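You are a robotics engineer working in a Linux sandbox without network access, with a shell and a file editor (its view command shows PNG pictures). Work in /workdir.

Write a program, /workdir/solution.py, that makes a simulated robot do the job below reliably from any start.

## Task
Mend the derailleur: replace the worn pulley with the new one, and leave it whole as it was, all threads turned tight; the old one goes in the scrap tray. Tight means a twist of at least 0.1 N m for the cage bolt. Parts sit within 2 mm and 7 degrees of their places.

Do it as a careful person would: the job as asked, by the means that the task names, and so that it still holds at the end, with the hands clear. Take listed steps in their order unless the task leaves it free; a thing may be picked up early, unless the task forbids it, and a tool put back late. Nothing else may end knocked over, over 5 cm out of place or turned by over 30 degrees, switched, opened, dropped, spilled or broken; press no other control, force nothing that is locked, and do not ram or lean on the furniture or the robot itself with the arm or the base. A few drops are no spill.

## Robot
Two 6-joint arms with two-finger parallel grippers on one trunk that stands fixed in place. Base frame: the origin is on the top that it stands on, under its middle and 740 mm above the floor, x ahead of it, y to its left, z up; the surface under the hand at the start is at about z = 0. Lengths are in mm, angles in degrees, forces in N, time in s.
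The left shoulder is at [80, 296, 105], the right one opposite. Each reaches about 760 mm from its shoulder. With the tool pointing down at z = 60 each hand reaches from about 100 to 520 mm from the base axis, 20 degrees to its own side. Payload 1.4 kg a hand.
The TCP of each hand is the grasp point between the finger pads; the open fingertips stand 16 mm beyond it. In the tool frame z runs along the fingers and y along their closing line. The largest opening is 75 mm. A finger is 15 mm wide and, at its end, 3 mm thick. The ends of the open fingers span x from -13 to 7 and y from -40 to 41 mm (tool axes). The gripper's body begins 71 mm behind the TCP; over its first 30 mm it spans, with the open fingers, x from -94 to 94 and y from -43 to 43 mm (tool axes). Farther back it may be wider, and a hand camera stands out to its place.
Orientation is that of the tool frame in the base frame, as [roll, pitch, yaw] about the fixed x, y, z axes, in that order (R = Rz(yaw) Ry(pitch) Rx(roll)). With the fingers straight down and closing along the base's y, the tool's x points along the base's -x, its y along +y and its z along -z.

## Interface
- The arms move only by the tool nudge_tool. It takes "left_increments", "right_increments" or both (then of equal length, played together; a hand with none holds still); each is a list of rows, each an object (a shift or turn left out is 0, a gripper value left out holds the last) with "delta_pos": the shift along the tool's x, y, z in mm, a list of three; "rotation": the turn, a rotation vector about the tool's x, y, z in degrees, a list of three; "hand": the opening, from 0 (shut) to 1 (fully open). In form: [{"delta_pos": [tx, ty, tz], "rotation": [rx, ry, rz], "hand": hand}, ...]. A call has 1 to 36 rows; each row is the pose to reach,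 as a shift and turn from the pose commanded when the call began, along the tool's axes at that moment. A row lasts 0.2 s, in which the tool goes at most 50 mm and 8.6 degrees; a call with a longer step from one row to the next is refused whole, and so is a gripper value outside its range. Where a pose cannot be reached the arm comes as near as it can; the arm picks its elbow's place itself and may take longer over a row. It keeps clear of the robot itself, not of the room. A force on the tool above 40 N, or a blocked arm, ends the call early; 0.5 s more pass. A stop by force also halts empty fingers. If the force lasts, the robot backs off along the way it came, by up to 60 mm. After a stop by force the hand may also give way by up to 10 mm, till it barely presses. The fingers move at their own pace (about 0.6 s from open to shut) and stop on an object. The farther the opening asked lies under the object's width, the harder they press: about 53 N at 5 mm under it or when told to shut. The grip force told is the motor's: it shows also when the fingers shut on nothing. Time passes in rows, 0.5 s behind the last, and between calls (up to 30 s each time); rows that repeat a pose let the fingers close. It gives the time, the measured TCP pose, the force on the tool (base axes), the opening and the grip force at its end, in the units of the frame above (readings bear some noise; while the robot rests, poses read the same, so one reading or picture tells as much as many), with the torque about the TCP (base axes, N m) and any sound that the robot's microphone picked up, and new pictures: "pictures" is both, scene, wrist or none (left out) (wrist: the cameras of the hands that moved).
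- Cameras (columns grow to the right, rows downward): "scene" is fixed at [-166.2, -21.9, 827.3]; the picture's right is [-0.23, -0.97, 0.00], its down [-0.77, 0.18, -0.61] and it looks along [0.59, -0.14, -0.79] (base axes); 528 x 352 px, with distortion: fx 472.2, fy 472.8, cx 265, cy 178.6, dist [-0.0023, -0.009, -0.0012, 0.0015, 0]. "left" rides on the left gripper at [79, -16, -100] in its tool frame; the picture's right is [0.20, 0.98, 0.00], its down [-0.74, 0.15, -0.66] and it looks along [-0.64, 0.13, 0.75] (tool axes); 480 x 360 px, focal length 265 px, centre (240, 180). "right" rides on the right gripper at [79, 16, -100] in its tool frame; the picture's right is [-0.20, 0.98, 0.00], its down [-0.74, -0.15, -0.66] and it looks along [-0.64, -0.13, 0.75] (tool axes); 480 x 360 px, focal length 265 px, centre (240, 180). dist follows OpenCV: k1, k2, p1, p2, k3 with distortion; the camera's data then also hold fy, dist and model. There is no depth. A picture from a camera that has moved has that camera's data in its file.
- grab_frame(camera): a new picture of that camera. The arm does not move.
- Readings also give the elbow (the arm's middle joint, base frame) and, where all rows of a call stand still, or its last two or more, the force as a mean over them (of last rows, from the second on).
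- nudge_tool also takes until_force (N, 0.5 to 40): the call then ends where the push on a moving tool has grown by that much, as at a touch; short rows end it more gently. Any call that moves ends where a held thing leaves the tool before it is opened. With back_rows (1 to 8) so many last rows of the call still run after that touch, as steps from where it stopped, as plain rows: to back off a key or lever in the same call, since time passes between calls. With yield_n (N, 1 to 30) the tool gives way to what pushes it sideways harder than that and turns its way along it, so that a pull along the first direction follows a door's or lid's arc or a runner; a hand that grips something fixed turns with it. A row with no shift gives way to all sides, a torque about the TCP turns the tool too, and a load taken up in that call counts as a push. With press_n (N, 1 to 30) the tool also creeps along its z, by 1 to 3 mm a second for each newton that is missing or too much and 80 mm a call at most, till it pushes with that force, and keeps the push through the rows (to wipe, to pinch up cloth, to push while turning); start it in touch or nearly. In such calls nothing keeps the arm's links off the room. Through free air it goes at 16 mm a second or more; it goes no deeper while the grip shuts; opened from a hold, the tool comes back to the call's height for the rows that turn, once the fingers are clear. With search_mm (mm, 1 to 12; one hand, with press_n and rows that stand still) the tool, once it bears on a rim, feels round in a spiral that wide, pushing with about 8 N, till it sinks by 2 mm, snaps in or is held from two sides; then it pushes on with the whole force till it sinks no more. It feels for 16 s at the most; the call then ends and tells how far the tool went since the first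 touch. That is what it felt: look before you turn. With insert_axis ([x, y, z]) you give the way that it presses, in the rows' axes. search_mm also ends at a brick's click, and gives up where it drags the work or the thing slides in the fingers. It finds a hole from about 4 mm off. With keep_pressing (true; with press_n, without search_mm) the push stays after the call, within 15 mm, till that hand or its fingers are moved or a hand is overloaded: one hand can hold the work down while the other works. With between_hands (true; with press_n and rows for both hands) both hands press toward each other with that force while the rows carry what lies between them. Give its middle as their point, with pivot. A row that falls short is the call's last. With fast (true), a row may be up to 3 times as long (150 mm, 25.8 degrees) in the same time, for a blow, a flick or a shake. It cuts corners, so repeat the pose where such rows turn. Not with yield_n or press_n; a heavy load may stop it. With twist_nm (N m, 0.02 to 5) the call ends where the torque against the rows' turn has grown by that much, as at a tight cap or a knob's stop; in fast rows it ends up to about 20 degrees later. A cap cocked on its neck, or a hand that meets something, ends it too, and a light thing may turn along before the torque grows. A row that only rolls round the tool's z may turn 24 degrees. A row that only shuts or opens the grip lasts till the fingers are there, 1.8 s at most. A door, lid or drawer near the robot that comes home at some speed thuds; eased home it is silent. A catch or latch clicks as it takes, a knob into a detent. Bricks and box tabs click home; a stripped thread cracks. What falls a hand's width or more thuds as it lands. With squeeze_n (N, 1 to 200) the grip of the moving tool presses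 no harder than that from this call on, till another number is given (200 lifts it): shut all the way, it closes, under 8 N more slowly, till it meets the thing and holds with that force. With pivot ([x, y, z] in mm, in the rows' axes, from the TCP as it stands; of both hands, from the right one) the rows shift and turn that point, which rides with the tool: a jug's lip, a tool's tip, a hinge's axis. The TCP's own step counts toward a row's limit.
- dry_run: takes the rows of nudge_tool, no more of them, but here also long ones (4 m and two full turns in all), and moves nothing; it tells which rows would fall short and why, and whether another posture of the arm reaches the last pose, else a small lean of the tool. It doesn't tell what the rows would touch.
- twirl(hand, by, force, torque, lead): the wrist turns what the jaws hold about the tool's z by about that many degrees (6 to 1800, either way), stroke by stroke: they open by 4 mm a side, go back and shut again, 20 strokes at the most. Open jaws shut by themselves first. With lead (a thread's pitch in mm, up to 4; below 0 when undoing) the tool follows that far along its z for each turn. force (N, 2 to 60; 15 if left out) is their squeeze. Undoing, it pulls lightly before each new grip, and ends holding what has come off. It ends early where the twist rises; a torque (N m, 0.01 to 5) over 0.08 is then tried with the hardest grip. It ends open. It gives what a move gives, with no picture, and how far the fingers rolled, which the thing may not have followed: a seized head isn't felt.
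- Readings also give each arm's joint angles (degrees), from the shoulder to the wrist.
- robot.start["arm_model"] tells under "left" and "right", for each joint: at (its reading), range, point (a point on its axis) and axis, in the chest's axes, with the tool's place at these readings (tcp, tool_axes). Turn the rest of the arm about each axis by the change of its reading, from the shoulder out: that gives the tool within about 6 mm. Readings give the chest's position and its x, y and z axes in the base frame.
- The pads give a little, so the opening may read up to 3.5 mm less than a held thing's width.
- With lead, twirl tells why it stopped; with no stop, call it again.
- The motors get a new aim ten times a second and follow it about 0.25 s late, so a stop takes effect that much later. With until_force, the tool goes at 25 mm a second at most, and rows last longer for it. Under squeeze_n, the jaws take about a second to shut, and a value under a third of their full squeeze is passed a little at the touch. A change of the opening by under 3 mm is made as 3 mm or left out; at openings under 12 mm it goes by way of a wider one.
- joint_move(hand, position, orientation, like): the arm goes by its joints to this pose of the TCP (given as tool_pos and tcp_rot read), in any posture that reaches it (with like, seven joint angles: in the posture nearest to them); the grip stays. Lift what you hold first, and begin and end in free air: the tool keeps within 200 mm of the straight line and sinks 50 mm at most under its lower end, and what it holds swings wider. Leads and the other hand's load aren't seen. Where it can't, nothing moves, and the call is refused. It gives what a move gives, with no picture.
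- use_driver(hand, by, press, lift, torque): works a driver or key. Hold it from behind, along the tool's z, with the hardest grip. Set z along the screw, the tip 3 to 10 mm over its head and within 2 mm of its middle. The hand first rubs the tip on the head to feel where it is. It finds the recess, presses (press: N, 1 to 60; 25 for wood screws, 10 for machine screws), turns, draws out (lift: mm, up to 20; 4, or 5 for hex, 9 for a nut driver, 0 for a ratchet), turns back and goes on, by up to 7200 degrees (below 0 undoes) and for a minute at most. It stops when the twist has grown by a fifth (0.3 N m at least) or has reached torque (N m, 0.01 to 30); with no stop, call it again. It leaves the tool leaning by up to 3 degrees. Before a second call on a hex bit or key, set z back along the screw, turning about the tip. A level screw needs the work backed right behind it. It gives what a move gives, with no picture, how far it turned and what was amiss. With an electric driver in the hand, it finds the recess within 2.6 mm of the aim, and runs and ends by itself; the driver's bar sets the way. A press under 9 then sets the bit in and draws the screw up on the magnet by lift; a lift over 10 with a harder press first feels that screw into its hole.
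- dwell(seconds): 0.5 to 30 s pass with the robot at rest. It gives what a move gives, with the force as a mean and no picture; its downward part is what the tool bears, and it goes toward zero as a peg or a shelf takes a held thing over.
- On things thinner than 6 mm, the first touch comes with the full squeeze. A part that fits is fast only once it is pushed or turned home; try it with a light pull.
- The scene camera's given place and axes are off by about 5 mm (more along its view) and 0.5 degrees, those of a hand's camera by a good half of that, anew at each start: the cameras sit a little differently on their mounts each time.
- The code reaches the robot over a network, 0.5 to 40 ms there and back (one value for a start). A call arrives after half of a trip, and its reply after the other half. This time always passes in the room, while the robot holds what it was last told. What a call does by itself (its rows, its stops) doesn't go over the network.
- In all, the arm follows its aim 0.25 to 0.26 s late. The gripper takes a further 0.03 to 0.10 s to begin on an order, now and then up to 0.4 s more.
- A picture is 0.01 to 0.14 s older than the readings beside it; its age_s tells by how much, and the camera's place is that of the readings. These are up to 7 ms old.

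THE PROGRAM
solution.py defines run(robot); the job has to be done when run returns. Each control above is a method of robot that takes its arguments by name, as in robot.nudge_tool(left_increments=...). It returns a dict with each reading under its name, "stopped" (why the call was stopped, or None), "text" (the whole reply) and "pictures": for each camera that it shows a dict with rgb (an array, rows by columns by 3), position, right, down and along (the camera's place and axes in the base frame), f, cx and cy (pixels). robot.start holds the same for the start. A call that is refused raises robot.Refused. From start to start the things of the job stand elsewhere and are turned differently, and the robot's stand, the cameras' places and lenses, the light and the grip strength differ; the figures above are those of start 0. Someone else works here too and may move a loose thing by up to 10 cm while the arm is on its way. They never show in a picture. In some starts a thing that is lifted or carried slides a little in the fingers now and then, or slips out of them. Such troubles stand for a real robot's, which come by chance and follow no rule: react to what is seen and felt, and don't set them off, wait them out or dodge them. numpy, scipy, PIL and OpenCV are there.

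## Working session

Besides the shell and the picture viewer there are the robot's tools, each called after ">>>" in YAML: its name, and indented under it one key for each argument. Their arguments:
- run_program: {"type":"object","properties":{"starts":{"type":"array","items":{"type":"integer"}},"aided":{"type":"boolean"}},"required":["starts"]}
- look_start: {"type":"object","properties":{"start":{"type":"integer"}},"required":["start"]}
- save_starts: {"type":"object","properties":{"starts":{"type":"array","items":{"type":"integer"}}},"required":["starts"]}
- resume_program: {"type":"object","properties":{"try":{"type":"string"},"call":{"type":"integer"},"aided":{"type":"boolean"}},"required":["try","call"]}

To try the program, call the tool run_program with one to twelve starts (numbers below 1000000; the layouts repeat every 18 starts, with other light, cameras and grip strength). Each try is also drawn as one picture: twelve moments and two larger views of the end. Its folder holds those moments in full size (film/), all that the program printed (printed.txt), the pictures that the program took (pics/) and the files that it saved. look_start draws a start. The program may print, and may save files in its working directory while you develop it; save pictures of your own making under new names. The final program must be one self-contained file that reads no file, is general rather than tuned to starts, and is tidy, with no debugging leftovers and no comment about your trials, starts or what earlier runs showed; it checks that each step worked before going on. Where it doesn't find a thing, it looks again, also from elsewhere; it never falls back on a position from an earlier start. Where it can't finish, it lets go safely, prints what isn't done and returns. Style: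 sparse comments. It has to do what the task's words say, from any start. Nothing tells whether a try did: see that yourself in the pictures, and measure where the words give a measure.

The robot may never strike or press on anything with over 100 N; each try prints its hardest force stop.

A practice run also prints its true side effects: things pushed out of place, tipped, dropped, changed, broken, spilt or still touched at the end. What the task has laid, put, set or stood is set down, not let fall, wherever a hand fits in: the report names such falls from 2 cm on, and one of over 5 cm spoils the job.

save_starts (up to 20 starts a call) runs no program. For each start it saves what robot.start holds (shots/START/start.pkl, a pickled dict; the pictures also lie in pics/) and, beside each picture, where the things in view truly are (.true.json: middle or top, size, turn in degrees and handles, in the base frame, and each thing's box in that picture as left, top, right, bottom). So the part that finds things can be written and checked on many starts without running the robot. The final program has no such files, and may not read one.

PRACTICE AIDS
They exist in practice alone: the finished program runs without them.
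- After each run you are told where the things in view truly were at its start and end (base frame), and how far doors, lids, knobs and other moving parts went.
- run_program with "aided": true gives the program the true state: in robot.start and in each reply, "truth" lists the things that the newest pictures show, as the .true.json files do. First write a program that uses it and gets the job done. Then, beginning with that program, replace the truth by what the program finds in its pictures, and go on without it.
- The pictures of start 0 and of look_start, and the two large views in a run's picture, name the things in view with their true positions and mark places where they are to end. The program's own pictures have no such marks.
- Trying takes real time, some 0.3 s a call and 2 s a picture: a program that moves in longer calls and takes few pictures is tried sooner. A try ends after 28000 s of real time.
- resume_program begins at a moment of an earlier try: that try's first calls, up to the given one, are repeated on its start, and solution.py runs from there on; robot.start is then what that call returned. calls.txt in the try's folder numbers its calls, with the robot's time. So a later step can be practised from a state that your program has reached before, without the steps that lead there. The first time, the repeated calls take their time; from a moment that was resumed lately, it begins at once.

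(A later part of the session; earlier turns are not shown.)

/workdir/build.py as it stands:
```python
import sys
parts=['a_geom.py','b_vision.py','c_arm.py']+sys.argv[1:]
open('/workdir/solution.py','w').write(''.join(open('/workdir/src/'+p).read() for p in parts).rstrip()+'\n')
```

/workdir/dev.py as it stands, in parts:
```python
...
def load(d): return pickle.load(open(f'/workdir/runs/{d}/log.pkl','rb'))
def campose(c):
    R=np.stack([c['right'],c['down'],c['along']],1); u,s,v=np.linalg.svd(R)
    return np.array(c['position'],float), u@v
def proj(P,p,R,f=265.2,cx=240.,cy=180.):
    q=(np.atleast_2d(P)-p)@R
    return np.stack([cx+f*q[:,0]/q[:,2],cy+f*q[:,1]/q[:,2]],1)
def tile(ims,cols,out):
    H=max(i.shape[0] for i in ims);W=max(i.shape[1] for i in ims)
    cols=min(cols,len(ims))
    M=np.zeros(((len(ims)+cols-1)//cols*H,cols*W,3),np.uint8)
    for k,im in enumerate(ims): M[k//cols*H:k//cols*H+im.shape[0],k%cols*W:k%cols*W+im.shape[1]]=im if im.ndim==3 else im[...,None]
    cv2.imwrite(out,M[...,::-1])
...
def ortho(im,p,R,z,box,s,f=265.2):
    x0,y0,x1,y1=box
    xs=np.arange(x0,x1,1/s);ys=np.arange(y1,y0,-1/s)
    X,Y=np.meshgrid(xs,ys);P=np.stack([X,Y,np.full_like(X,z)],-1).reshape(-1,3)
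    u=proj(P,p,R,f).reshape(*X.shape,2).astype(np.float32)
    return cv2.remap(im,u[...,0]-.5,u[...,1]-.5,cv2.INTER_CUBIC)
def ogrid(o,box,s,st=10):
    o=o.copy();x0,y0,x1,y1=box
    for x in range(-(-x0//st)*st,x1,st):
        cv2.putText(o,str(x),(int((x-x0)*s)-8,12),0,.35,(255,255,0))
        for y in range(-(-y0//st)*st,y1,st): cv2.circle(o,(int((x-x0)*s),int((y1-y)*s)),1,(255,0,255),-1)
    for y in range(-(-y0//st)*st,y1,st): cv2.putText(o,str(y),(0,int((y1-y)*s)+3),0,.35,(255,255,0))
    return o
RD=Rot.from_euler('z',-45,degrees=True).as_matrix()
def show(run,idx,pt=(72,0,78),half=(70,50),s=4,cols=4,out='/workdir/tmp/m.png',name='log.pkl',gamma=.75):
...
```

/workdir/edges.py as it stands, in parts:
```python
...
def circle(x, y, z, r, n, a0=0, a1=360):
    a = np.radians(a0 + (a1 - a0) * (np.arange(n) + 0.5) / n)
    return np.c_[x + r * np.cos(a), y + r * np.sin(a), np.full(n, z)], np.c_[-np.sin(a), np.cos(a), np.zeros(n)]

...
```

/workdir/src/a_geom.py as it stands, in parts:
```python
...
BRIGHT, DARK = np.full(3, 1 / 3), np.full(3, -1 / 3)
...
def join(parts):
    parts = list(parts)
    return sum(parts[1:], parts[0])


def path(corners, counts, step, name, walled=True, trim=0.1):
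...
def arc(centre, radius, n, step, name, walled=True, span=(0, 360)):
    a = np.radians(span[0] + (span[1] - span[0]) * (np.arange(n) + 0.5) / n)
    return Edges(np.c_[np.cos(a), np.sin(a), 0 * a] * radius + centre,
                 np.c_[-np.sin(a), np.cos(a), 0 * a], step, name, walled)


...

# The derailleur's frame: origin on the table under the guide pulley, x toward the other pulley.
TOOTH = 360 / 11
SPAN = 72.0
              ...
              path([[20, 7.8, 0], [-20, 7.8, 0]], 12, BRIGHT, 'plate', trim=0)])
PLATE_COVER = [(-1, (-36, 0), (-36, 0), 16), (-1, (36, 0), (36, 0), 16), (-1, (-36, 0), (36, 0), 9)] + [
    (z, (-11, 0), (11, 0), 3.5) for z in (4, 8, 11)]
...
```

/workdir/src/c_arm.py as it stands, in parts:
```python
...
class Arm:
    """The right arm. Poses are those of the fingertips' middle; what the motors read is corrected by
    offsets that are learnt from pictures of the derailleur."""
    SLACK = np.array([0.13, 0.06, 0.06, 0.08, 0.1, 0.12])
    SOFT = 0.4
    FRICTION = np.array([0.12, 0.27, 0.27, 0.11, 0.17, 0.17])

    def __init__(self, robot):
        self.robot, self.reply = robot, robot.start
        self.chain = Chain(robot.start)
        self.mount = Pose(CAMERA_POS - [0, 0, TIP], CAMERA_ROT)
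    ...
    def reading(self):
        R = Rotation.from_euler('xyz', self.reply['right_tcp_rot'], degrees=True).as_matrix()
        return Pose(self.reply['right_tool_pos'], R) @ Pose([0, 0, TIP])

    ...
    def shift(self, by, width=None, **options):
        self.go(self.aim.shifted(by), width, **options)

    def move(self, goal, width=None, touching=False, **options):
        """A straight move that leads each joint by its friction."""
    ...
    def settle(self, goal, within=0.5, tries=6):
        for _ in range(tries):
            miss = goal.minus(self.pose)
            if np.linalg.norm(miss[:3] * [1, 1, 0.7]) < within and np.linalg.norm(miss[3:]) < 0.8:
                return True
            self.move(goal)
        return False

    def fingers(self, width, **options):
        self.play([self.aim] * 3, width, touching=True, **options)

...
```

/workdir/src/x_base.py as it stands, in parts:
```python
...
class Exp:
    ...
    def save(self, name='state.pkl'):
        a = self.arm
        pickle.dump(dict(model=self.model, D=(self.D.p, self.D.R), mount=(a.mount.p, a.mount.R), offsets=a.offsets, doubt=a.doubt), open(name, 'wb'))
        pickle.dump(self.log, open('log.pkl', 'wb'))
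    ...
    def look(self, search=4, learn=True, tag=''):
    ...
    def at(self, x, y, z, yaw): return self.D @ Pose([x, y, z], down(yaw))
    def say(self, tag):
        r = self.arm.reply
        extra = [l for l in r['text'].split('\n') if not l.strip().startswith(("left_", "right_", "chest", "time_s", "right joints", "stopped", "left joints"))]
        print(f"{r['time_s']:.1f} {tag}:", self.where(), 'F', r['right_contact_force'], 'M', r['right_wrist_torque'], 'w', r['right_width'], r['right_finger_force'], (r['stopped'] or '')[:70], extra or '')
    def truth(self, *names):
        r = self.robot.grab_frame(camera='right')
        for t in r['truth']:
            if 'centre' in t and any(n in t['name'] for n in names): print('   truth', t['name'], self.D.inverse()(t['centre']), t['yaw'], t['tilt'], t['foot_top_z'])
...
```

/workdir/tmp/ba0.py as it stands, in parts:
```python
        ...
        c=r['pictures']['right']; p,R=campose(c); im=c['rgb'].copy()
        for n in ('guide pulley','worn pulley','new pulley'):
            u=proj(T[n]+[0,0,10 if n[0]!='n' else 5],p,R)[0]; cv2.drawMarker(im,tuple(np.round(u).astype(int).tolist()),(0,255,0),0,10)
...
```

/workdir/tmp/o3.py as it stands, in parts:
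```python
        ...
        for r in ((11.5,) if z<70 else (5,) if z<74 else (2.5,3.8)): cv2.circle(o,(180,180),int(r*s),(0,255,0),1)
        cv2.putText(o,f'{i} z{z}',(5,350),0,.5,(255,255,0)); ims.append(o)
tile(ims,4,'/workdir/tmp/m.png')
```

View /workdir/tmp/m.png

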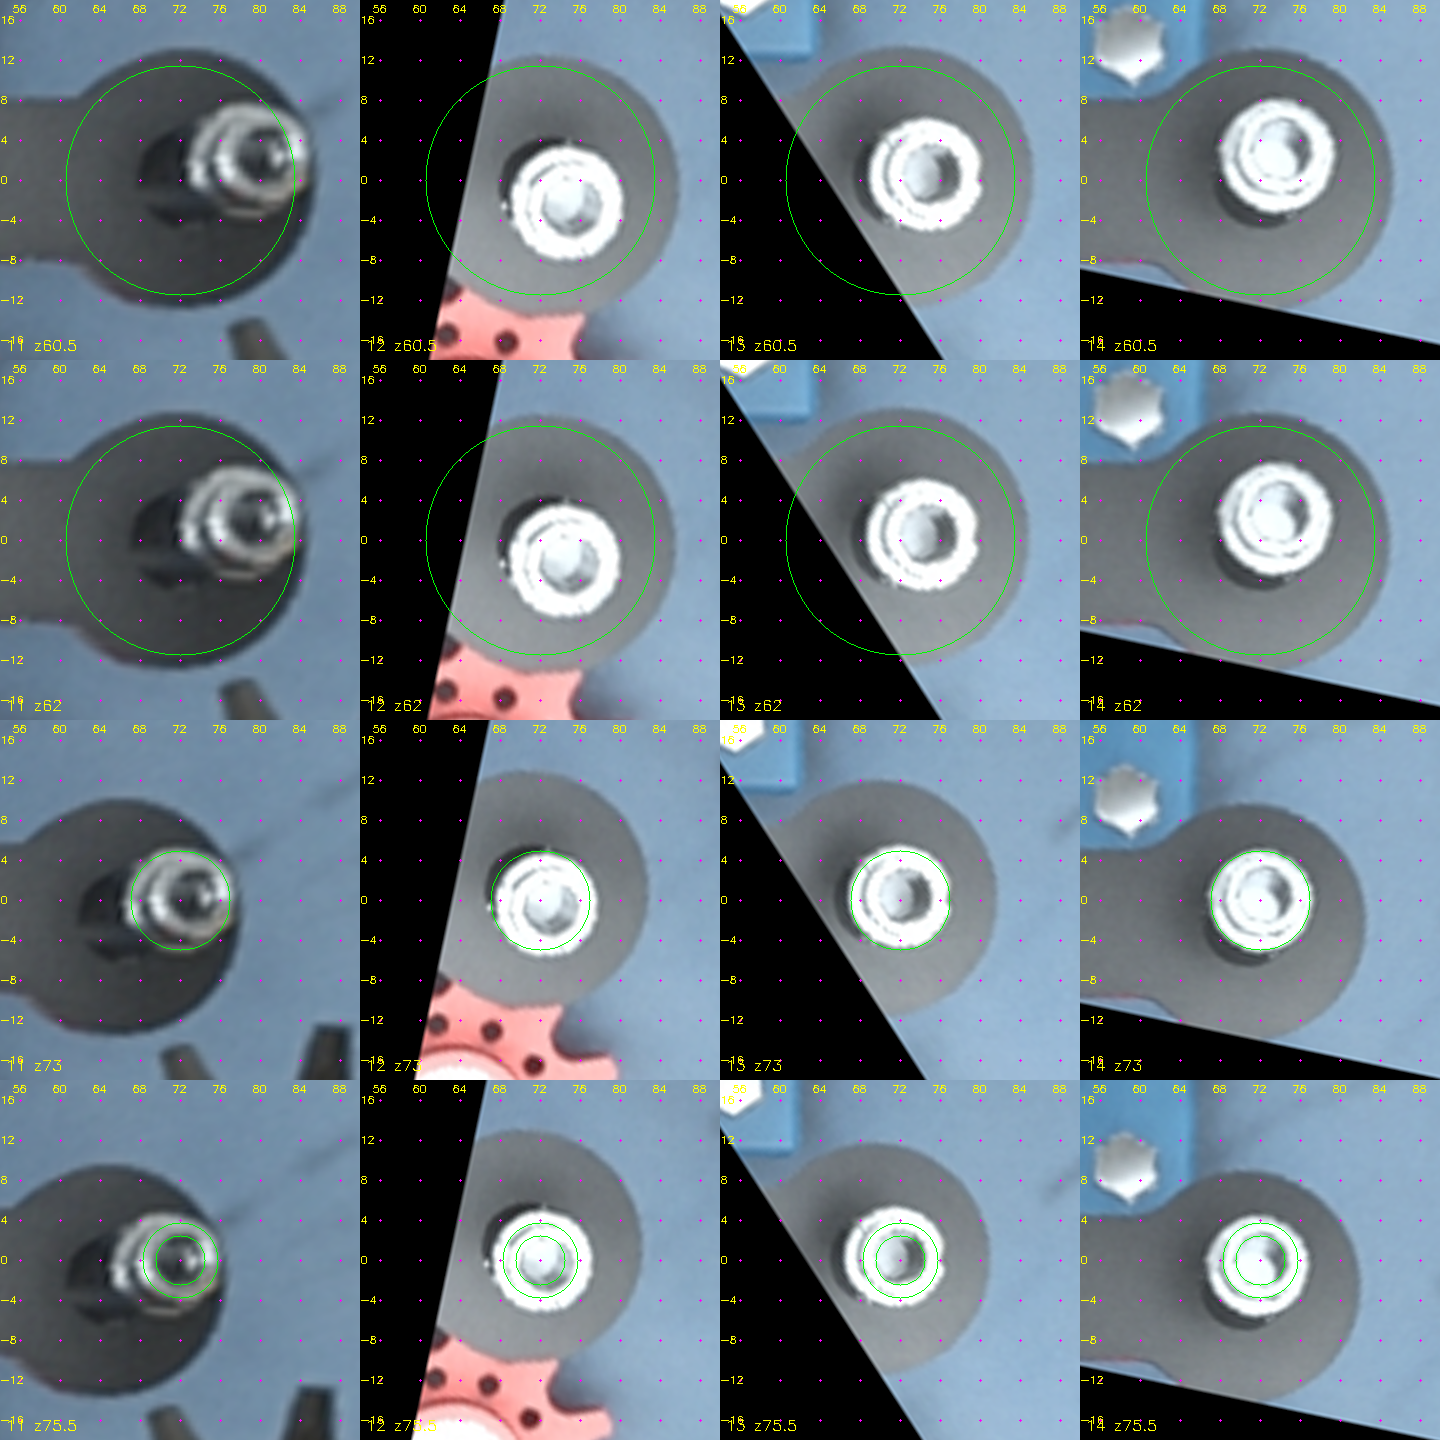

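```bash
cd /workdir; cat > tmp/lay.py <<'E'
import sys; sys.path.insert(0,'/workdir')
from dev import *
import json,glob
ims=[];s=.5
def P(x,y): return (int((200-y)*s),int((800-x)*s))
for k in range(18):
    T={}
    for f in glob.glob(f'/workdir/shots/{k}/pics/*.true.json'):
        for t in json.load(open(f))['things']:
            if 'centre' in t: T[t['name']]=t
    im=np.full((400,440,3),255,np.uint8)
    cv2.circle(im,P(60,-300),int(465*s),(200,200,200),1);cv2.circle(im,P(60,-300),20,(0,0,0),1)
    for n,t in T.items():
        c=np.array(t['centre']);a=np.radians(t['yaw']);R=np.array([[np.cos(a),-np.sin(a)],[np.sin(a),np.cos(a)]])
        if 'pulley' in n or 'driver' in n: cv2.circle(im,P(*c[:2]),int(t['size'][0]/2*s),(255,0,0) if 'new' in n else (0,0,0) if 'pulley' in n else (200,150,0),2)
        elif 'bolt' not in n:
            q=np.array([[1,1],[1,-1],[-1,-1],[-1,1]])*np.array(t['size'][:2])/2@R.T+c[:2]
            cv2.polylines(im,[np.array([P(*p) for p in q])],True,(0,100,0),1)
    g=np.array(T['guide pulley']['centre']) if 'guide pulley' in T else None
    if g is not None:
        q=np.array([[-49,17,0],[71,17,0],[71,102,0],[-49,102,0]])@RD.T+g; cv2.polylines(im,[np.array([P(*p[:2]) for p in q])],True,(0,0,255),1)
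        f=lambda n:((np.array(T[n]['centre'])-g*[1,1,0])@RD).round() if n in T else None
        print(k,g[:2],'new D',f('new pulley'),'tilt',T.get('new pulley',{}).get('tilt'),'r',np.hypot(*(np.array(T['new pulley']['centre'][:2])-[60,-300])).round() if 'new pulley' in T else None,'board',f('derailleur parts board'),T.get('derailleur parts board',{}).get('yaw'),'driver',f('hex driver'),'leaf',f('derailleur leaflet'),T.get('derailleur leaflet',{}).get('yaw'))
    cv2.putText(im,str(k),(5,20),0,.7,(0,0,0));cv2.rectangle(im,(0,0),(439,399),(0,0,0));ims.append(im[20:])
    cv2.putText(ims[-1],str(k),(5,20),0,.7,(0,0,0))
tile([cv2.resize(i,None,fx=.75,fy=.75,interpolation=cv2.INTER_AREA) for i in ims],5,'/workdir/tmp/m.png')
E
python3 tmp/lay.py
```

```text
0 [ 341. -203.] new D [98. 87.  5.] tilt 0 r 422.0 board [285.  -5.  26.] -22.0 driver [334.  59.  84.] leaf [117. 284. 133.] -55.0
1 [ 341. -203.] new D [ 69. -42.   5.] tilt 0 r 301.0 board [310.   5.  26.] -66.0 driver [390.  17.  84.] leaf [ -7. 327. 133.] -36.0
2 [ 270. -273.] new D [141.  73.  13.] tilt 27 r 362.0 board [287.  71.  26.] -15.0 driver [328. 140.  84.] leaf [ 78. 343. 133.] -48.0
3 [ 341. -273.] new D [240. -27.  16.] tilt 37 r 461.0 board [312.  80.  26.] -30.0 driver [369. 136.  84.] leaf [-33. 351. 133.] -52.0
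4 [ 341. -203.] new D [337.  35.  17.] tilt 0 r 556.0 board [320. -24.  26.] -81.0 driver [400. -33.  84.] leaf [ 32. 337. 133.] -39.0
5 [ 341. -203.] new D [121.  94.   5.] tilt 0 r 440.0 board [312.  60.  26.] -29.0 driver None leaf [-69. 310. 133.] -30.0
6 [ 306. -238.] new D [  69. -115.    5.] tilt 0 r 225.0 board [299. 111.  26.] -41.0 driver [366. 156.  84.] leaf [ 71. 324. 133.] -44.0
7 [ 341. -203.] new D [110. -33.   5.] tilt 0 r 335.0 board [330.  89.  26.] -58.0 driver [407. 112.  84.] leaf [  5. 333. 133.] -39.0
8 [ 341. -203.] new D [  47. -117.    5.] tilt 0 r 232.0 board [323.  22.  26.] -12.0 driver [361.  93.  84.] leaf [-28. 292. 133.] -50.0
9 [ 270. -273.] new D [183. 117.   5.] tilt 0 r 422.0 board [277. -81.  26.] -73.0 driver [358. -78.  84.] leaf [-13. 359. 133.] -49.0
10 [ 270. -273.] new D [281.  49.  17.] tilt 0 r 464.0 board [275.  73.  26.] -47.0 driver None leaf [-89. 240. 133.] -44.0
11 [ 377. -238.] new D [236. 146.   5.] tilt 0 r 587.0 board [317. -13.  26.] -21.0 driver [365.  52.  84.] leaf [-42. 307. 133.] -51.0
12 [ 341. -203.] new D [262. 170.   5.] tilt 0 r 588.0 board [304.   0.  26.] -65.0 driver None leaf [ -8. 328. 133.] -44.0
13 [ 341. -273.] new D [177. 127.   5.] tilt 0 r 496.0 board [314. -57.  26.] -61.0 driver [392. -39.  84.] leaf [ -1. 311. 133.] -48.0
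14 [ 341. -203.] new D None tilt None r None board [234. -74.  26.] -46.0 driver [304. -35.  84.] leaf [ 93. 342. 133.] -37.0
15 [ 377. -238.] new D [244.  97.  17.] tilt 0 r 560.0 board [244. 112.  26.] -41.0 driver None leaf [-31. 346. 133.] -52.0
16 [ 341. -203.] new D [129. 180.   5.] tilt 0 r 516.0 board [325.  52.  26.] -28.0 driver [380. 111.  84.] leaf [ 92. 332. 133.] -44.0
17 [ 306. -238.] new D [85. 61.  7.] tilt 9 r 352.0 board [327.  52.  26.] -21.0 driver [374. 117.  84.] leaf [-40. 274. 133.] -43.0
```

View /workdir/tmp/m.png

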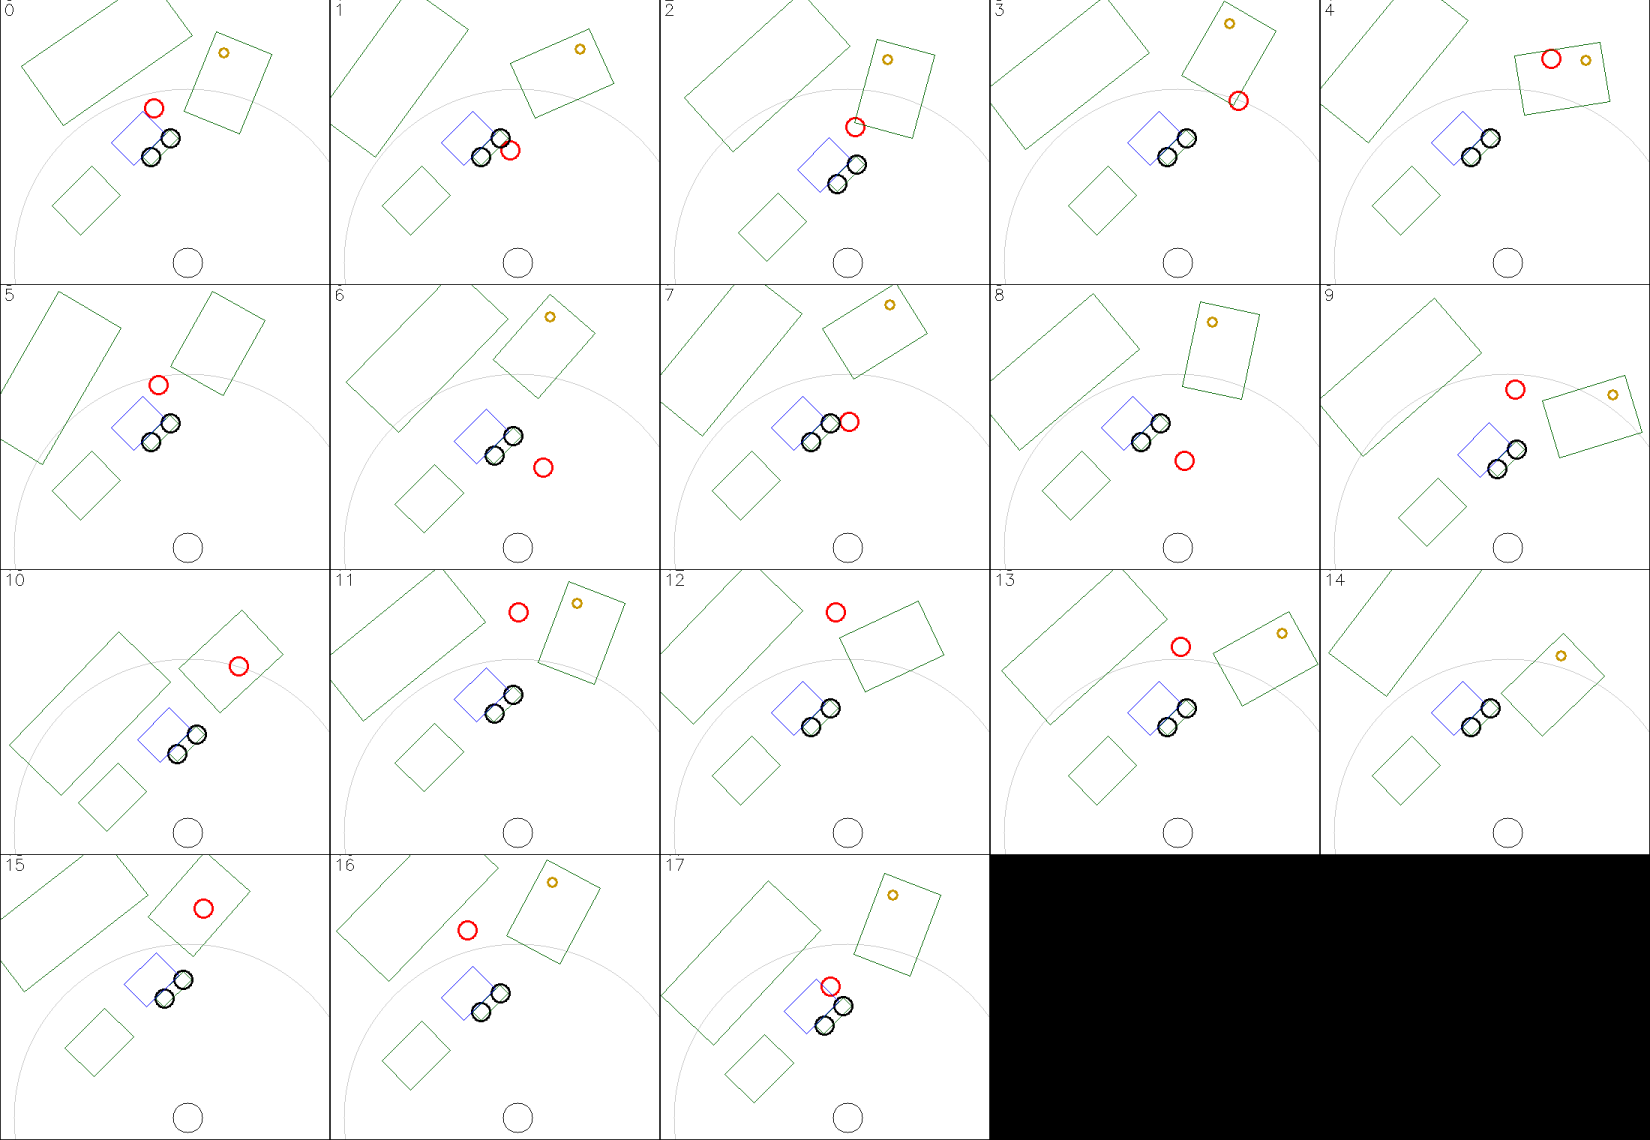

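```bash
cd /workdir; cat > tmp/grip.py <<'E'
import sys; sys.path.insert(0,'/workdir')
from dev import *
ims=[]
for k in range(18):
    S=pickle.load(open(f'/workdir/shots/{k}/start.pkl','rb'))
    c=S['pictures']['scene']; p,R=campose(c)
    for h in ('left','right'):
        Rt=Rot.from_euler('xyz',S[h+'_tcp_rot'],degrees=True).as_matrix(); t=np.array(S[h+'_tool_pos'])
        u=proj(t+Rt@[0,0,-70],p,R,c['f'],c['cx'],c['cy'])[0]
        H,W=c['rgb'].shape[:2]
        if h=='right' and k not in (2,5,6,9,10,13): continue
        if not(60<u[0]<W-60 and 50<u[1]<H-50): continue
        x0,y0=int(np.clip(u[0]-80,0,W-160)),int(np.clip(u[1]-70,0,H-140))
        im=cv2.resize((255*(c['rgb'][y0:y0+140,x0:x0+160]/255.)**.7).astype(np.uint8),None,fx=2.5,fy=2.5,interpolation=cv2.INTER_CUBIC)
        box=np.array([[94,43,-71],[94,-43,-71],[-94,-43,-71],[-94,43,-71]])@Rt.T+t
        q=((proj(box,p,R,c['f'],c['cx'],c['cy'])-[x0,y0])*2.5).astype(np.int32); cv2.polylines(im,[q],True,(0,255,0),1)
        cv2.putText(im,f'{k} {h}',(5,15),0,.5,(255,255,0)); ims.append(im)
print(len(ims)); tile(ims[:12],4,'/workdir/tmp/m.png')
E
python3 tmp/grip.py
```

```text
15
```

View /workdir/tmp/m.png

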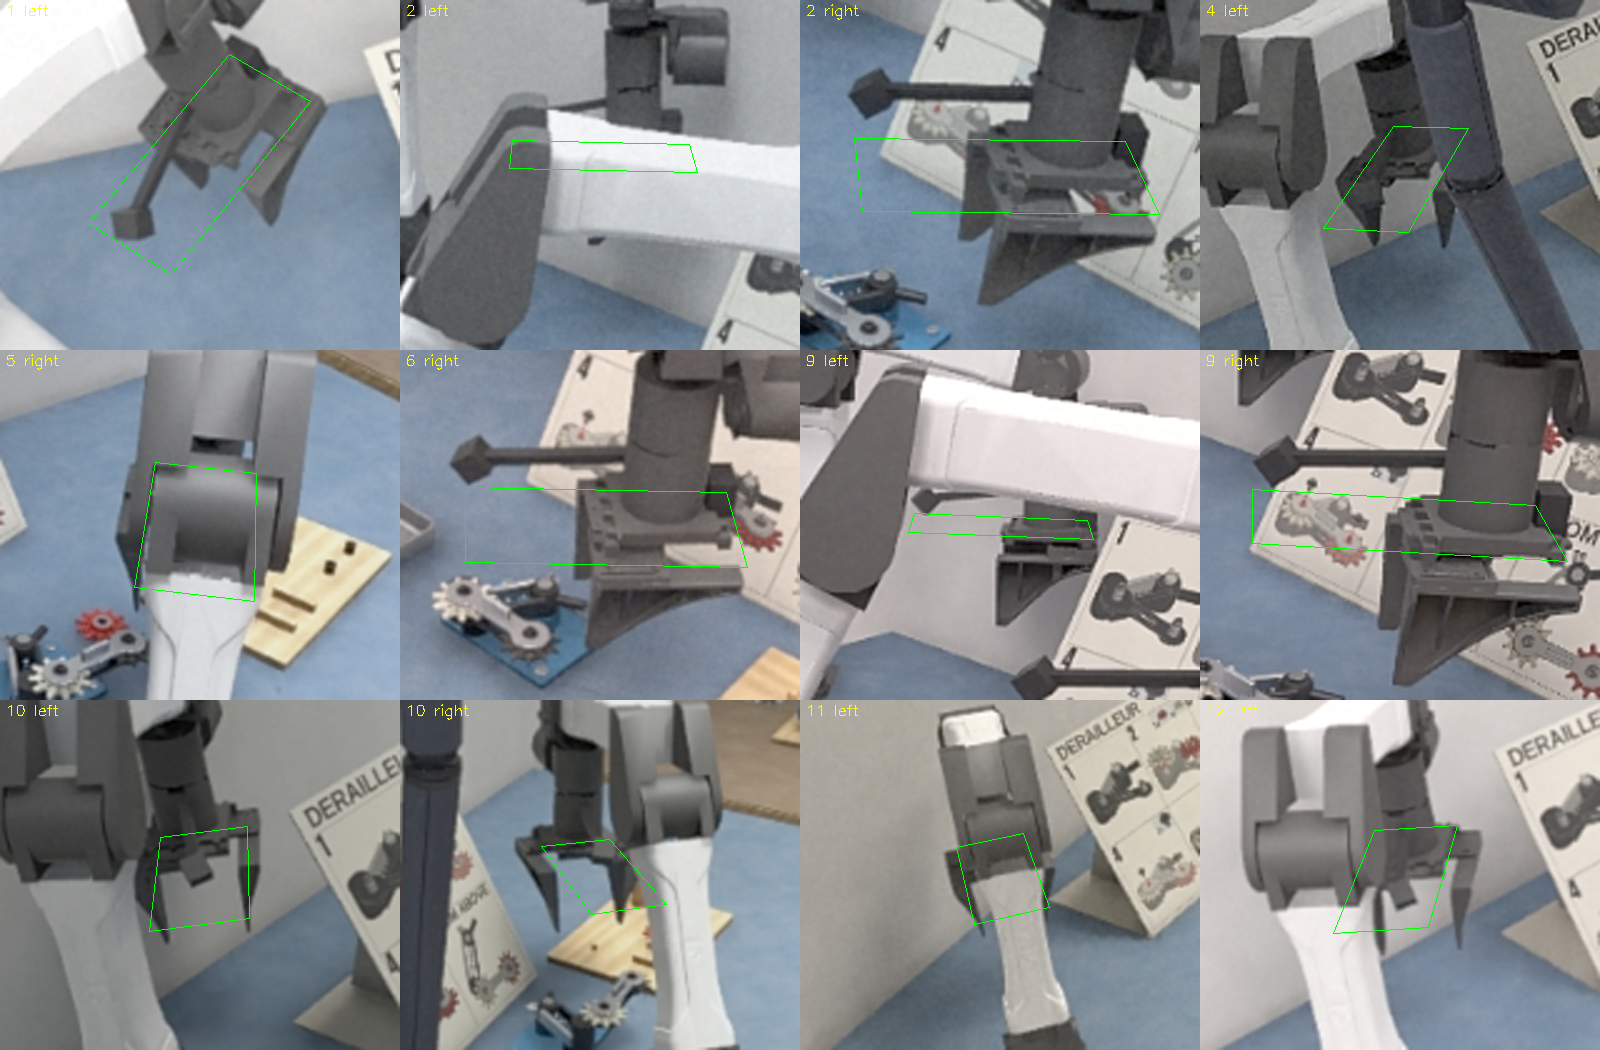

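```bash
cd /workdir; python3 - <<'E'
s=open('/workdir/src/a_geom.py').read()
s=s.replace('''PLATE_COVER = ''','''INNER = join([arc([SPAN, 0, 62], 12.7, 24, DARK, 'inner', span=(-135, 135)),
              path([[29, -7.8, 62], [60, -7.8, 62]], 8, DARK, 'inner', trim=0),
              path([[60, 7.8, 62], [29, 7.8, 62]], 8, DARK, 'inner', trim=0)])
PLATE_COVER = ''')
open('/workdir/src/a_geom.py','w').write(s)
E
cat > src/x8.py <<'E'

def run(robot):
    import time
    X = Exp(robot, '/workdir/runs/011_start1/end.pkl'); a = X.arm
    X.present['bolt1'] = X.present['bolt0'] = X.present['plate'] = X.present['worn'] = False
    t = time.time()
    a.move(X.at(-100, 0, 110, 90), pace=15); X.look(tag='tray')
    a.move(X.at(-204, 40, 110, 110), pace=15); X.look(tag='tray')
    a.move(X.at(-204, 40, 20, 110), pace=15); X.look(tag='tray')
    a.move(X.at(-204, 40, 7, 110), pace=2, touching=True); X.say('set'); X.truth('worn')
    a.fingers(36); a.shift([0, 0, 40]); X.look(tag='tray'); X.truth('worn')
    a.move(X.at(-204, 40, 130, 110)); X.look(tag='tray')
    a.move(X.at(-170, 90, 150, 80)); X.look(tag='tray')
    print(time.time() - t)
    for x, y, z, yaw in ((69, -42, 110, 45), (100, -60, 100, -45), (100, -20, 100, 45), (90, -42, 95, 0), (50, -42, 95, 150)):
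        a.move(X.at(x, y, z, yaw)); X.look(tag='red')
    a.move(X.at(69, -42, 100, 0)); X.look(tag='red')
    X.save('above.pkl')
    for z in (60, 30, 15):
        a.move(X.at(68.6, -41.7, z, 0)); a.settle(X.at(68.6, -41.7, z, 0)); X.look(tag='red')
    a.move(X.at(68.6, -41.7, 3, 0), pace=2, touching=True); X.say('touch'); X.truth('new')
    a.shift([0, 0, 2.5], touching=True)
    a.fingers(0, squeeze_n=30); X.say('grip'); X.look(tag='grip'); X.truth('new')
    a.shift([0, 0, 20], pace=4, touching=True); X.look(tag='held'); X.truth('new')
    a.move(X.at(68.6, -41.7, 100, 0), pace=12); X.look(tag='held'); X.truth('new')
    a.move(X.at(72, 0, 100, 45), pace=12); X.look(tag='held'); X.truth('new')
    X.save('end.pkl'); print(time.time() - t)
E
python3 build.py x_base.py x8.py
```

```text
(no output)
```

>>> resume_program:
  try: "runs/011_start1"
  call: 398
  aided: true

```text
start 1: the program ran to its end; ended at 675 s after 60 calls; force stops 0; side effects: none; picture: runs/012_start1/film.png
truly, at the start (base frame, mm): guide pulley middle [341.0, -203.0, 67.0], turned -45.0 degrees; new pulley middle [360.0, -281.0, 5.0], turned -11.0 degrees; cage plate middle [366.0, -228.0, 80.0], turned -45.0 degrees; cage bolt middle [341.0, -202.0, 75.0], turned -45.0 degrees; cage bolt middle [392.0, -253.0, 75.0], turned -45.0 degrees; worn pulley middle [392.0, -254.0, 67.0], turned -45.0 degrees; scrap tray top [225.0, -30.0, 4.0], turned -45.0 degrees; derailleur parts board middle [564.0, -419.0, 26.0], turned -66.0 degrees; hex driver middle [629.0, -467.0, 84.0], turned -66.0 degrees; scrap tray middle [225.0, -30.0, 13.0], turned -45.0 degrees; derailleur leaflet middle [567.0, 33.0, 133.0], turned -36.0 degrees
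truly, at the end (base frame, mm): guide pulley middle [341.0, -203.0, 67.0], turned -45.0 degrees; new pulley middle [378.0, -268.0, 5.0], turned -10.0 degrees; cage plate middle [258.0, -226.0, 7.0], turned -45.0 degrees; cage bolt middle [234.0, -200.0, 7.0], turned 63.0 degrees; worn pulley middle [224.0, -29.0, 9.0], turned 65.0 degrees; scrap tray top [225.0, -30.0, 4.0], turned -45.0 degrees; derailleur parts board middle [564.0, -419.0, 26.0], turned -66.0 degrees; scrap tray middle [225.0, -30.0, 13.0], turned -45.0 degrees; hex driver middle [629.0, -467.0, 84.0], turned -66.0 degrees; derailleur leaflet middle [567.0, 33.0, 133.0], turned -36.0 degrees
 [ 0.22 -0.1   0.03 -0.12 -0.11  0.19] sd [0.69 0.68 0.99] at [-185.83   65.54  139.11    0.46    0.01   95.49]
12.498918294906616
  look 6 red: n 64 share 0.81 corr [-0.73  0.51  0.15 -0.   -0.05  0.15] sd [0.13 0.11 0.32] at [ 68.18 -45.2  109.05  -0.15  -0.03  44.14]
  look 7 red: n 0 share 0.00 corr [0. 0. 0. 0. 0. 0.] sd [1.14 1.68 1.06] at [ 99.13 -61.46 101.08  -0.27   0.11 -44.69]
  look 8 red: n 21 share 0.58 corr [-0.03 -0.94 -0.12  0.01  0.   -0.02] sd [0.2  0.22 0.51] at [102.45 -18.9  100.32   0.46  -0.07  44.69]
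  look 9 red: n 6 share 0.32 corr [-0.53  0.82 -0.16  0.1   0.12  0.05] sd [0.46 0.36 0.8 ] at [ 89.31 -44.39  94.    -0.45   0.11   0.36]
  look 10 red: n 39 share 0.95 corr [-0.06 -0.36  0.02  0.13 -0.09 -0.21] sd [0.18 0.39 0.38] at [ 50.04 -41.55  95.41   0.27  -0.06 149.4 ]
  look 11 red: n 24 share 0.65 corr [-0.    0.71 -0.    0.11  0.06  0.19] sd [0.14 0.12 0.41] at [ 67.5  -40.25  99.81  -0.01   0.04   0.5 ]
  look 12 red: n 21 share 0.64 corr [ 0.04 -0.39  0.13  0.12  0.14  0.04] sd [0.17 0.05 0.33] at [ 68.8  -41.76  60.05   0.04  -0.1   -0.05]
  look 13 red: n 14 share 0.64 corr [ 0.3   0.43 -0.19  0.04 -0.04  0.06] sd [0.25 0.15 0.31] at [ 68.76 -41.31  29.54   0.12   0.12   0.07]
  look 14 red: n 12 share 0.75 corr [-0.17 -1.85 -0.08 -0.07 -0.01  0.13] sd [0.3  0.22 0.29] at [ 67.33 -47.06  13.5   -0.96   0.4    0.34]
666.6 touch: [ 67.61 -47.03  12.5   -0.86   0.4    0.34] F [-5.4, -5.0, 11.1] M [0.36, -0.48, -0.01] w 35.8 0.1  
   truth new pulley [ 68.59 -41.72   5.  ] -11.0 0 [0.0, 11.0]
669.6 grip: [ 74.99 -28.64  10.85   2.96  -1.2   -0.68] F [-2.6, -0.2, 4.7] M [-0.02, 0.1, 0.0] w 0.0 5.9  
  look 15 grip: n 13 share 0.57 corr [ 0.27 -1.03  0.54 -0.14 -0.28 -0.07] sd [0.2  0.17 0.2 ] at [ 74.72 -27.75  11.47   3.1   -1.45  -0.88]
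   truth new pulley [ 72.12 -21.21   5.  ] -10.0 0 [0.0, 11.0]
  look 16 held: n 16 share 0.59 corr [-0.44 -1.   -0.37  0.06  0.31 -0.11] sd [0.15 0.08 0.22] at [ 78.21 -23.89  18.35   3.27  -1.83  -1.01]
   truth new pulley [ 72.12 -19.8    5.  ] -10.0 0 [0.0, 11.0]
  look 17 held: n 12 share 0.44 corr [-0.7   0.7  -0.19  0.04  0.13  0.17] sd [0.34 0.32 0.57] at [ 79.19 -26.85  99.02   4.61  -3.34  -1.03]
   truth new pulley [ 72.12 -19.8    5.  ] -10.0 0 [0.0, 11.0]
  look 18 held: n 55 share 0.79 corr [-0.34  0.12  0.01  0.04  0.07 -0.06] sd [0.08 0.08 0.24] at [ 71.21   0.34 100.65   0.3    0.25  44.95]
   truth new pulley [ 72.12 -19.8    5.  ] -10.0 0 [0.0, 11.0]
42.084943771362305
```

```bash
cd /workdir; cut -c1-150 runs/012_start1/printed.txt ; tail -1 runs/012_start1/calls.txt; python3 -c "
from dev import *
show('012_start1',[0,1,3,4,5,7,11,12,13,15,16,18],pt=None,half=(230,150),s=1.1,cols=3)"
```

```text
  look 0 tray: n 57 share 0.92 corr [ 0.31 -0.44 -0.34 -0.08 -0.29 -0.12] sd [0.28 0.19 0.35] at [-99.19  -2.26 108.79  -0.2   -0.05  90.49]
  look 1 tray: n 11 share 0.85 corr [ 1.06 -0.47  0.23 -0.07 -0.2  -0.09] sd [1.1  0.7  1.14] at [-203.11   39.58  110.73    0.24   -0.15  109.91]
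  look 2 tray: n 0 share 0.00 corr [0. 0. 0. 0. 0. 0.] sd [1.9  1.75 1.49] at [-205.47   38.21   19.51   -0.2    -0.18  110.2 ]
628.8 set: [-204.88   38.84   12.81   -0.32   -0.11  110.09] F [-0.3, -0.3, 4.6] M [-0.01, -0.05, -0.01] w 22.4 30.7  
   truth worn pulley [-205.06   41.01   10.  ] 65.0 1 [4.0, 16.0]
  look 3 tray: n 0 share 0.00 corr [0. 0. 0. 0. 0. 0.] sd [1.85 1.63 1.48] at [-204.05   38.72   42.7    -0.74   -0.14  110.19]
   truth worn pulley [-205.77   40.31    9.  ] 65.0 0 [4.0, 15.0]
  look 4 tray: n 16 share 0.89 corr [ 1.69  0.09 -0.6  -0.13 -0.17  0.07] sd [0.72 0.69 1.07] at [-203.47   43.17  130.18    0.05   -0.11  110.27]
  look 5 tray: n 20 share 0.83 corr [ 0.22 -0.1   0.03 -0.12 -0.11  0.19] sd [0.69 0.68 0.99] at [-185.83   65.54  139.11    0.46    0.01   95.49]
12.498918294906616
  look 6 red: n 64 share 0.81 corr [-0.73  0.51  0.15 -0.   -0.05  0.15] sd [0.13 0.11 0.32] at [ 68.18 -45.2  109.05  -0.15  -0.03  44.14]
  look 7 red: n 0 share 0.00 corr [0. 0. 0. 0. 0. 0.] sd [1.14 1.68 1.06] at [ 99.13 -61.46 101.08  -0.27   0.11 -44.69]
  look 8 red: n 21 share 0.58 corr [-0.03 -0.94 -0.12  0.01  0.   -0.02] sd [0.2  0.22 0.51] at [102.45 -18.9  100.32   0.46  -0.07  44.69]
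  look 9 red: n 6 share 0.32 corr [-0.53  0.82 -0.16  0.1   0.12  0.05] sd [0.46 0.36 0.8 ] at [ 89.31 -44.39  94.    -0.45   0.11   0.36]
  look 10 red: n 39 share 0.95 corr [-0.06 -0.36  0.02  0.13 -0.09 -0.21] sd [0.18 0.39 0.38] at [ 50.04 -41.55  95.41   0.27  -0.06 149.4 ]
  look 11 red: n 24 share 0.65 corr [-0.    0.71 -0.    0.11  0.06  0.19] sd [0.14 0.12 0.41] at [ 67.5  -40.25  99.81  -0.01   0.04   0.5 ]
  look 12 red: n 21 share 0.64 corr [ 0.04 -0.39  0.13  0.12  0.14  0.04] sd [0.17 0.05 0.33] at [ 68.8  -41.76  60.05   0.04  -0.1   -0.05]
  look 13 red: n 14 share 0.64 corr [ 0.3   0.43 -0.19  0.04 -0.04  0.06] sd [0.25 0.15 0.31] at [ 68.76 -41.31  29.54   0.12   0.12   0.07]
  look 14 red: n 12 share 0.75 corr [-0.17 -1.85 -0.08 -0.07 -0.01  0.13] sd [0.3  0.22 0.29] at [ 67.33 -47.06  13.5   -0.96   0.4    0.34]
666.6 touch: [ 67.61 -47.03  12.5   -0.86   0.4    0.34] F [-5.4, -5.0, 11.1] M [0.36, -0.48, -0.01] w 35.8 0.1  
   truth new pulley [ 68.59 -41.72   5.  ] -11.0 0 [0.0, 11.0]
669.6 grip: [ 74.99 -28.64  10.85   2.96  -1.2   -0.68] F [-2.6, -0.2, 4.7] M [-0.02, 0.1, 0.0] w 0.0 5.9  
  look 15 grip: n 13 share 0.57 corr [ 0.27 -1.03  0.54 -0.14 -0.28 -0.07] sd [0.2  0.17 0.2 ] at [ 74.72 -27.75  11.47   3.1   -1.45  -0.88]
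   truth new pulley [ 72.12 -21.21   5.  ] -10.0 0 [0.0, 11.0]
  look 16 held: n 16 share 0.59 corr [-0.44 -1.   -0.37  0.06  0.31 -0.11] sd [0.15 0.08 0.22] at [ 78.21 -23.89  18.35   3.27  -1.83  -1.01]
   truth new pulley [ 72.12 -19.8    5.  ] -10.0 0 [0.0, 11.0]
  look 17 held: n 12 share 0.44 corr [-0.7   0.7  -0.19  0.04  0.13  0.17] sd [0.34 0.32 0.57] at [ 79.19 -26.85  99.02   4.61  -3.34  -1.03]
   truth new pulley [ 72.12 -19.8    5.  ] -10.0 0 [0.0, 11.0]
  look 18 held: n 55 share 0.79 corr [-0.34  0.12  0.01  0.04  0.07 -0.06] sd [0.08 0.08 0.24] at [ 71.21   0.34 100.65   0.3    0.25  44.95]
   truth new pulley [ 72.12 -19.8    5.  ] -10.0 0 [0.0, 11.0]
42.084943771362305
458 675.3 s grab_frame
```

View /workdir/tmp/m.png

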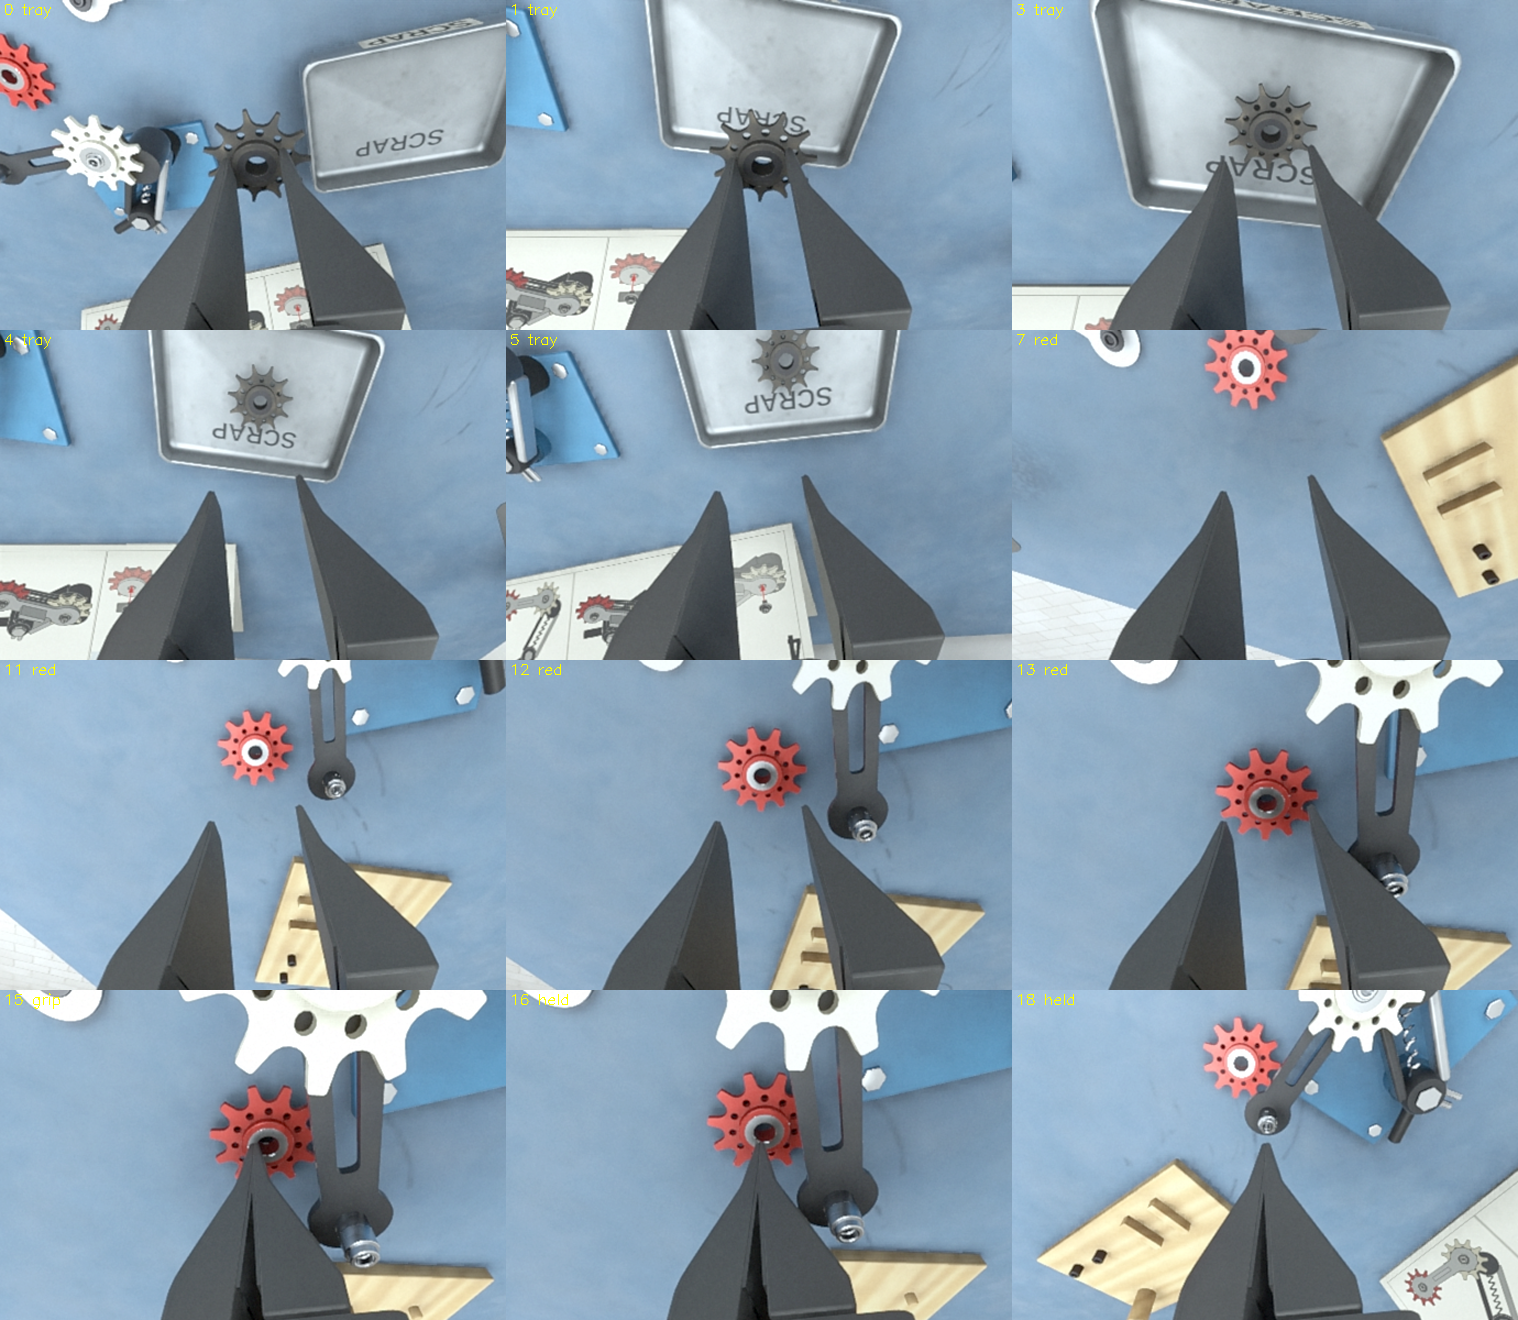

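```bash
cd /workdir; sed -n 399,440p runs/012_start1/calls.txt | tr '\n' ';'; cat > tmp/o4.py <<'E'
import sys; sys.path.insert(0,'/workdir')
exec(open('/workdir/src/a_geom.py').read()); exec(open('/workdir/src/b_vision.py').read())
from dev import *
L=load('012_start1')
ims=[]
for z in (6.65,11):
    for i in (7,11,12,13):
        box=(38,-72,98,-12); s=6
        o=ortho(L[i]['rgb'],*L[i]['cam'],z,box,s)
        o=ogrid(o,box,s,st=10)
        c=(int((68.6-38)*s),int((41.7-12)*s))
        for r in ((26.1,18.5,14.7) if z<7 else (11.7,9,5.3)): cv2.circle(o,c,int(r*s),(0,255,0),1)
        cv2.putText(o,f'{i} z{z}',(5,350),0,.5,(255,255,0)); ims.append(o)
for i,z in ((0,25),(4,25),(1,25),(4,4)):
    box=(-294,-50,-114,130); s=2
    o=ogrid(ortho(L[i]['rgb'],*L[i]['cam'],z,box,s),box,s,st=20)
    cv2.rectangle(o,(30,70),(330,290),(0,255,0)); ims.append(o)
tile(ims,4,'/workdir/tmp/m.png')
E
python3 tmp/o4.py
```

```text
399 622.9 s nudge_tool;400 622.9 s grab_frame;401 625.0 s nudge_tool;402 625.0 s grab_frame;403 626.9 s nudge_tool;404 626.9 s grab_frame;405 628.8 s nudge_tool;406 628.8 s grab_frame;407 630.1 s nudge_tool;408 631.1 s nudge_tool;409 631.1 s grab_frame;410 631.1 s grab_frame;411 632.4 s nudge_tool;412 632.4 s grab_frame;413 633.5 s nudge_tool;414 633.5 s grab_frame;415 636.5 s nudge_tool;416 636.5 s grab_frame;417 639.5 s nudge_tool;418 639.5 s grab_frame;419 642.6 s nudge_tool;420 642.6 s grab_frame;421 644.5 s nudge_tool;422 644.5 s grab_frame;423 649.3 s nudge_tool;424 649.3 s grab_frame;425 654.0 s nudge_tool;426 654.0 s grab_frame;427 654.9 s nudge_tool;428 655.6 s nudge_tool;429 656.4 s nudge_tool;430 656.4 s grab_frame;431 657.3 s nudge_tool;432 658.0 s nudge_tool;433 658.7 s nudge_tool;434 659.4 s nudge_tool;435 659.4 s grab_frame;436 660.2 s nudge_tool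;437 660.9 s nudge_tool;438 661.6 s nudge_tool;439 662.3 s nudge_tool;440 663.0 s nudge_tool;
```

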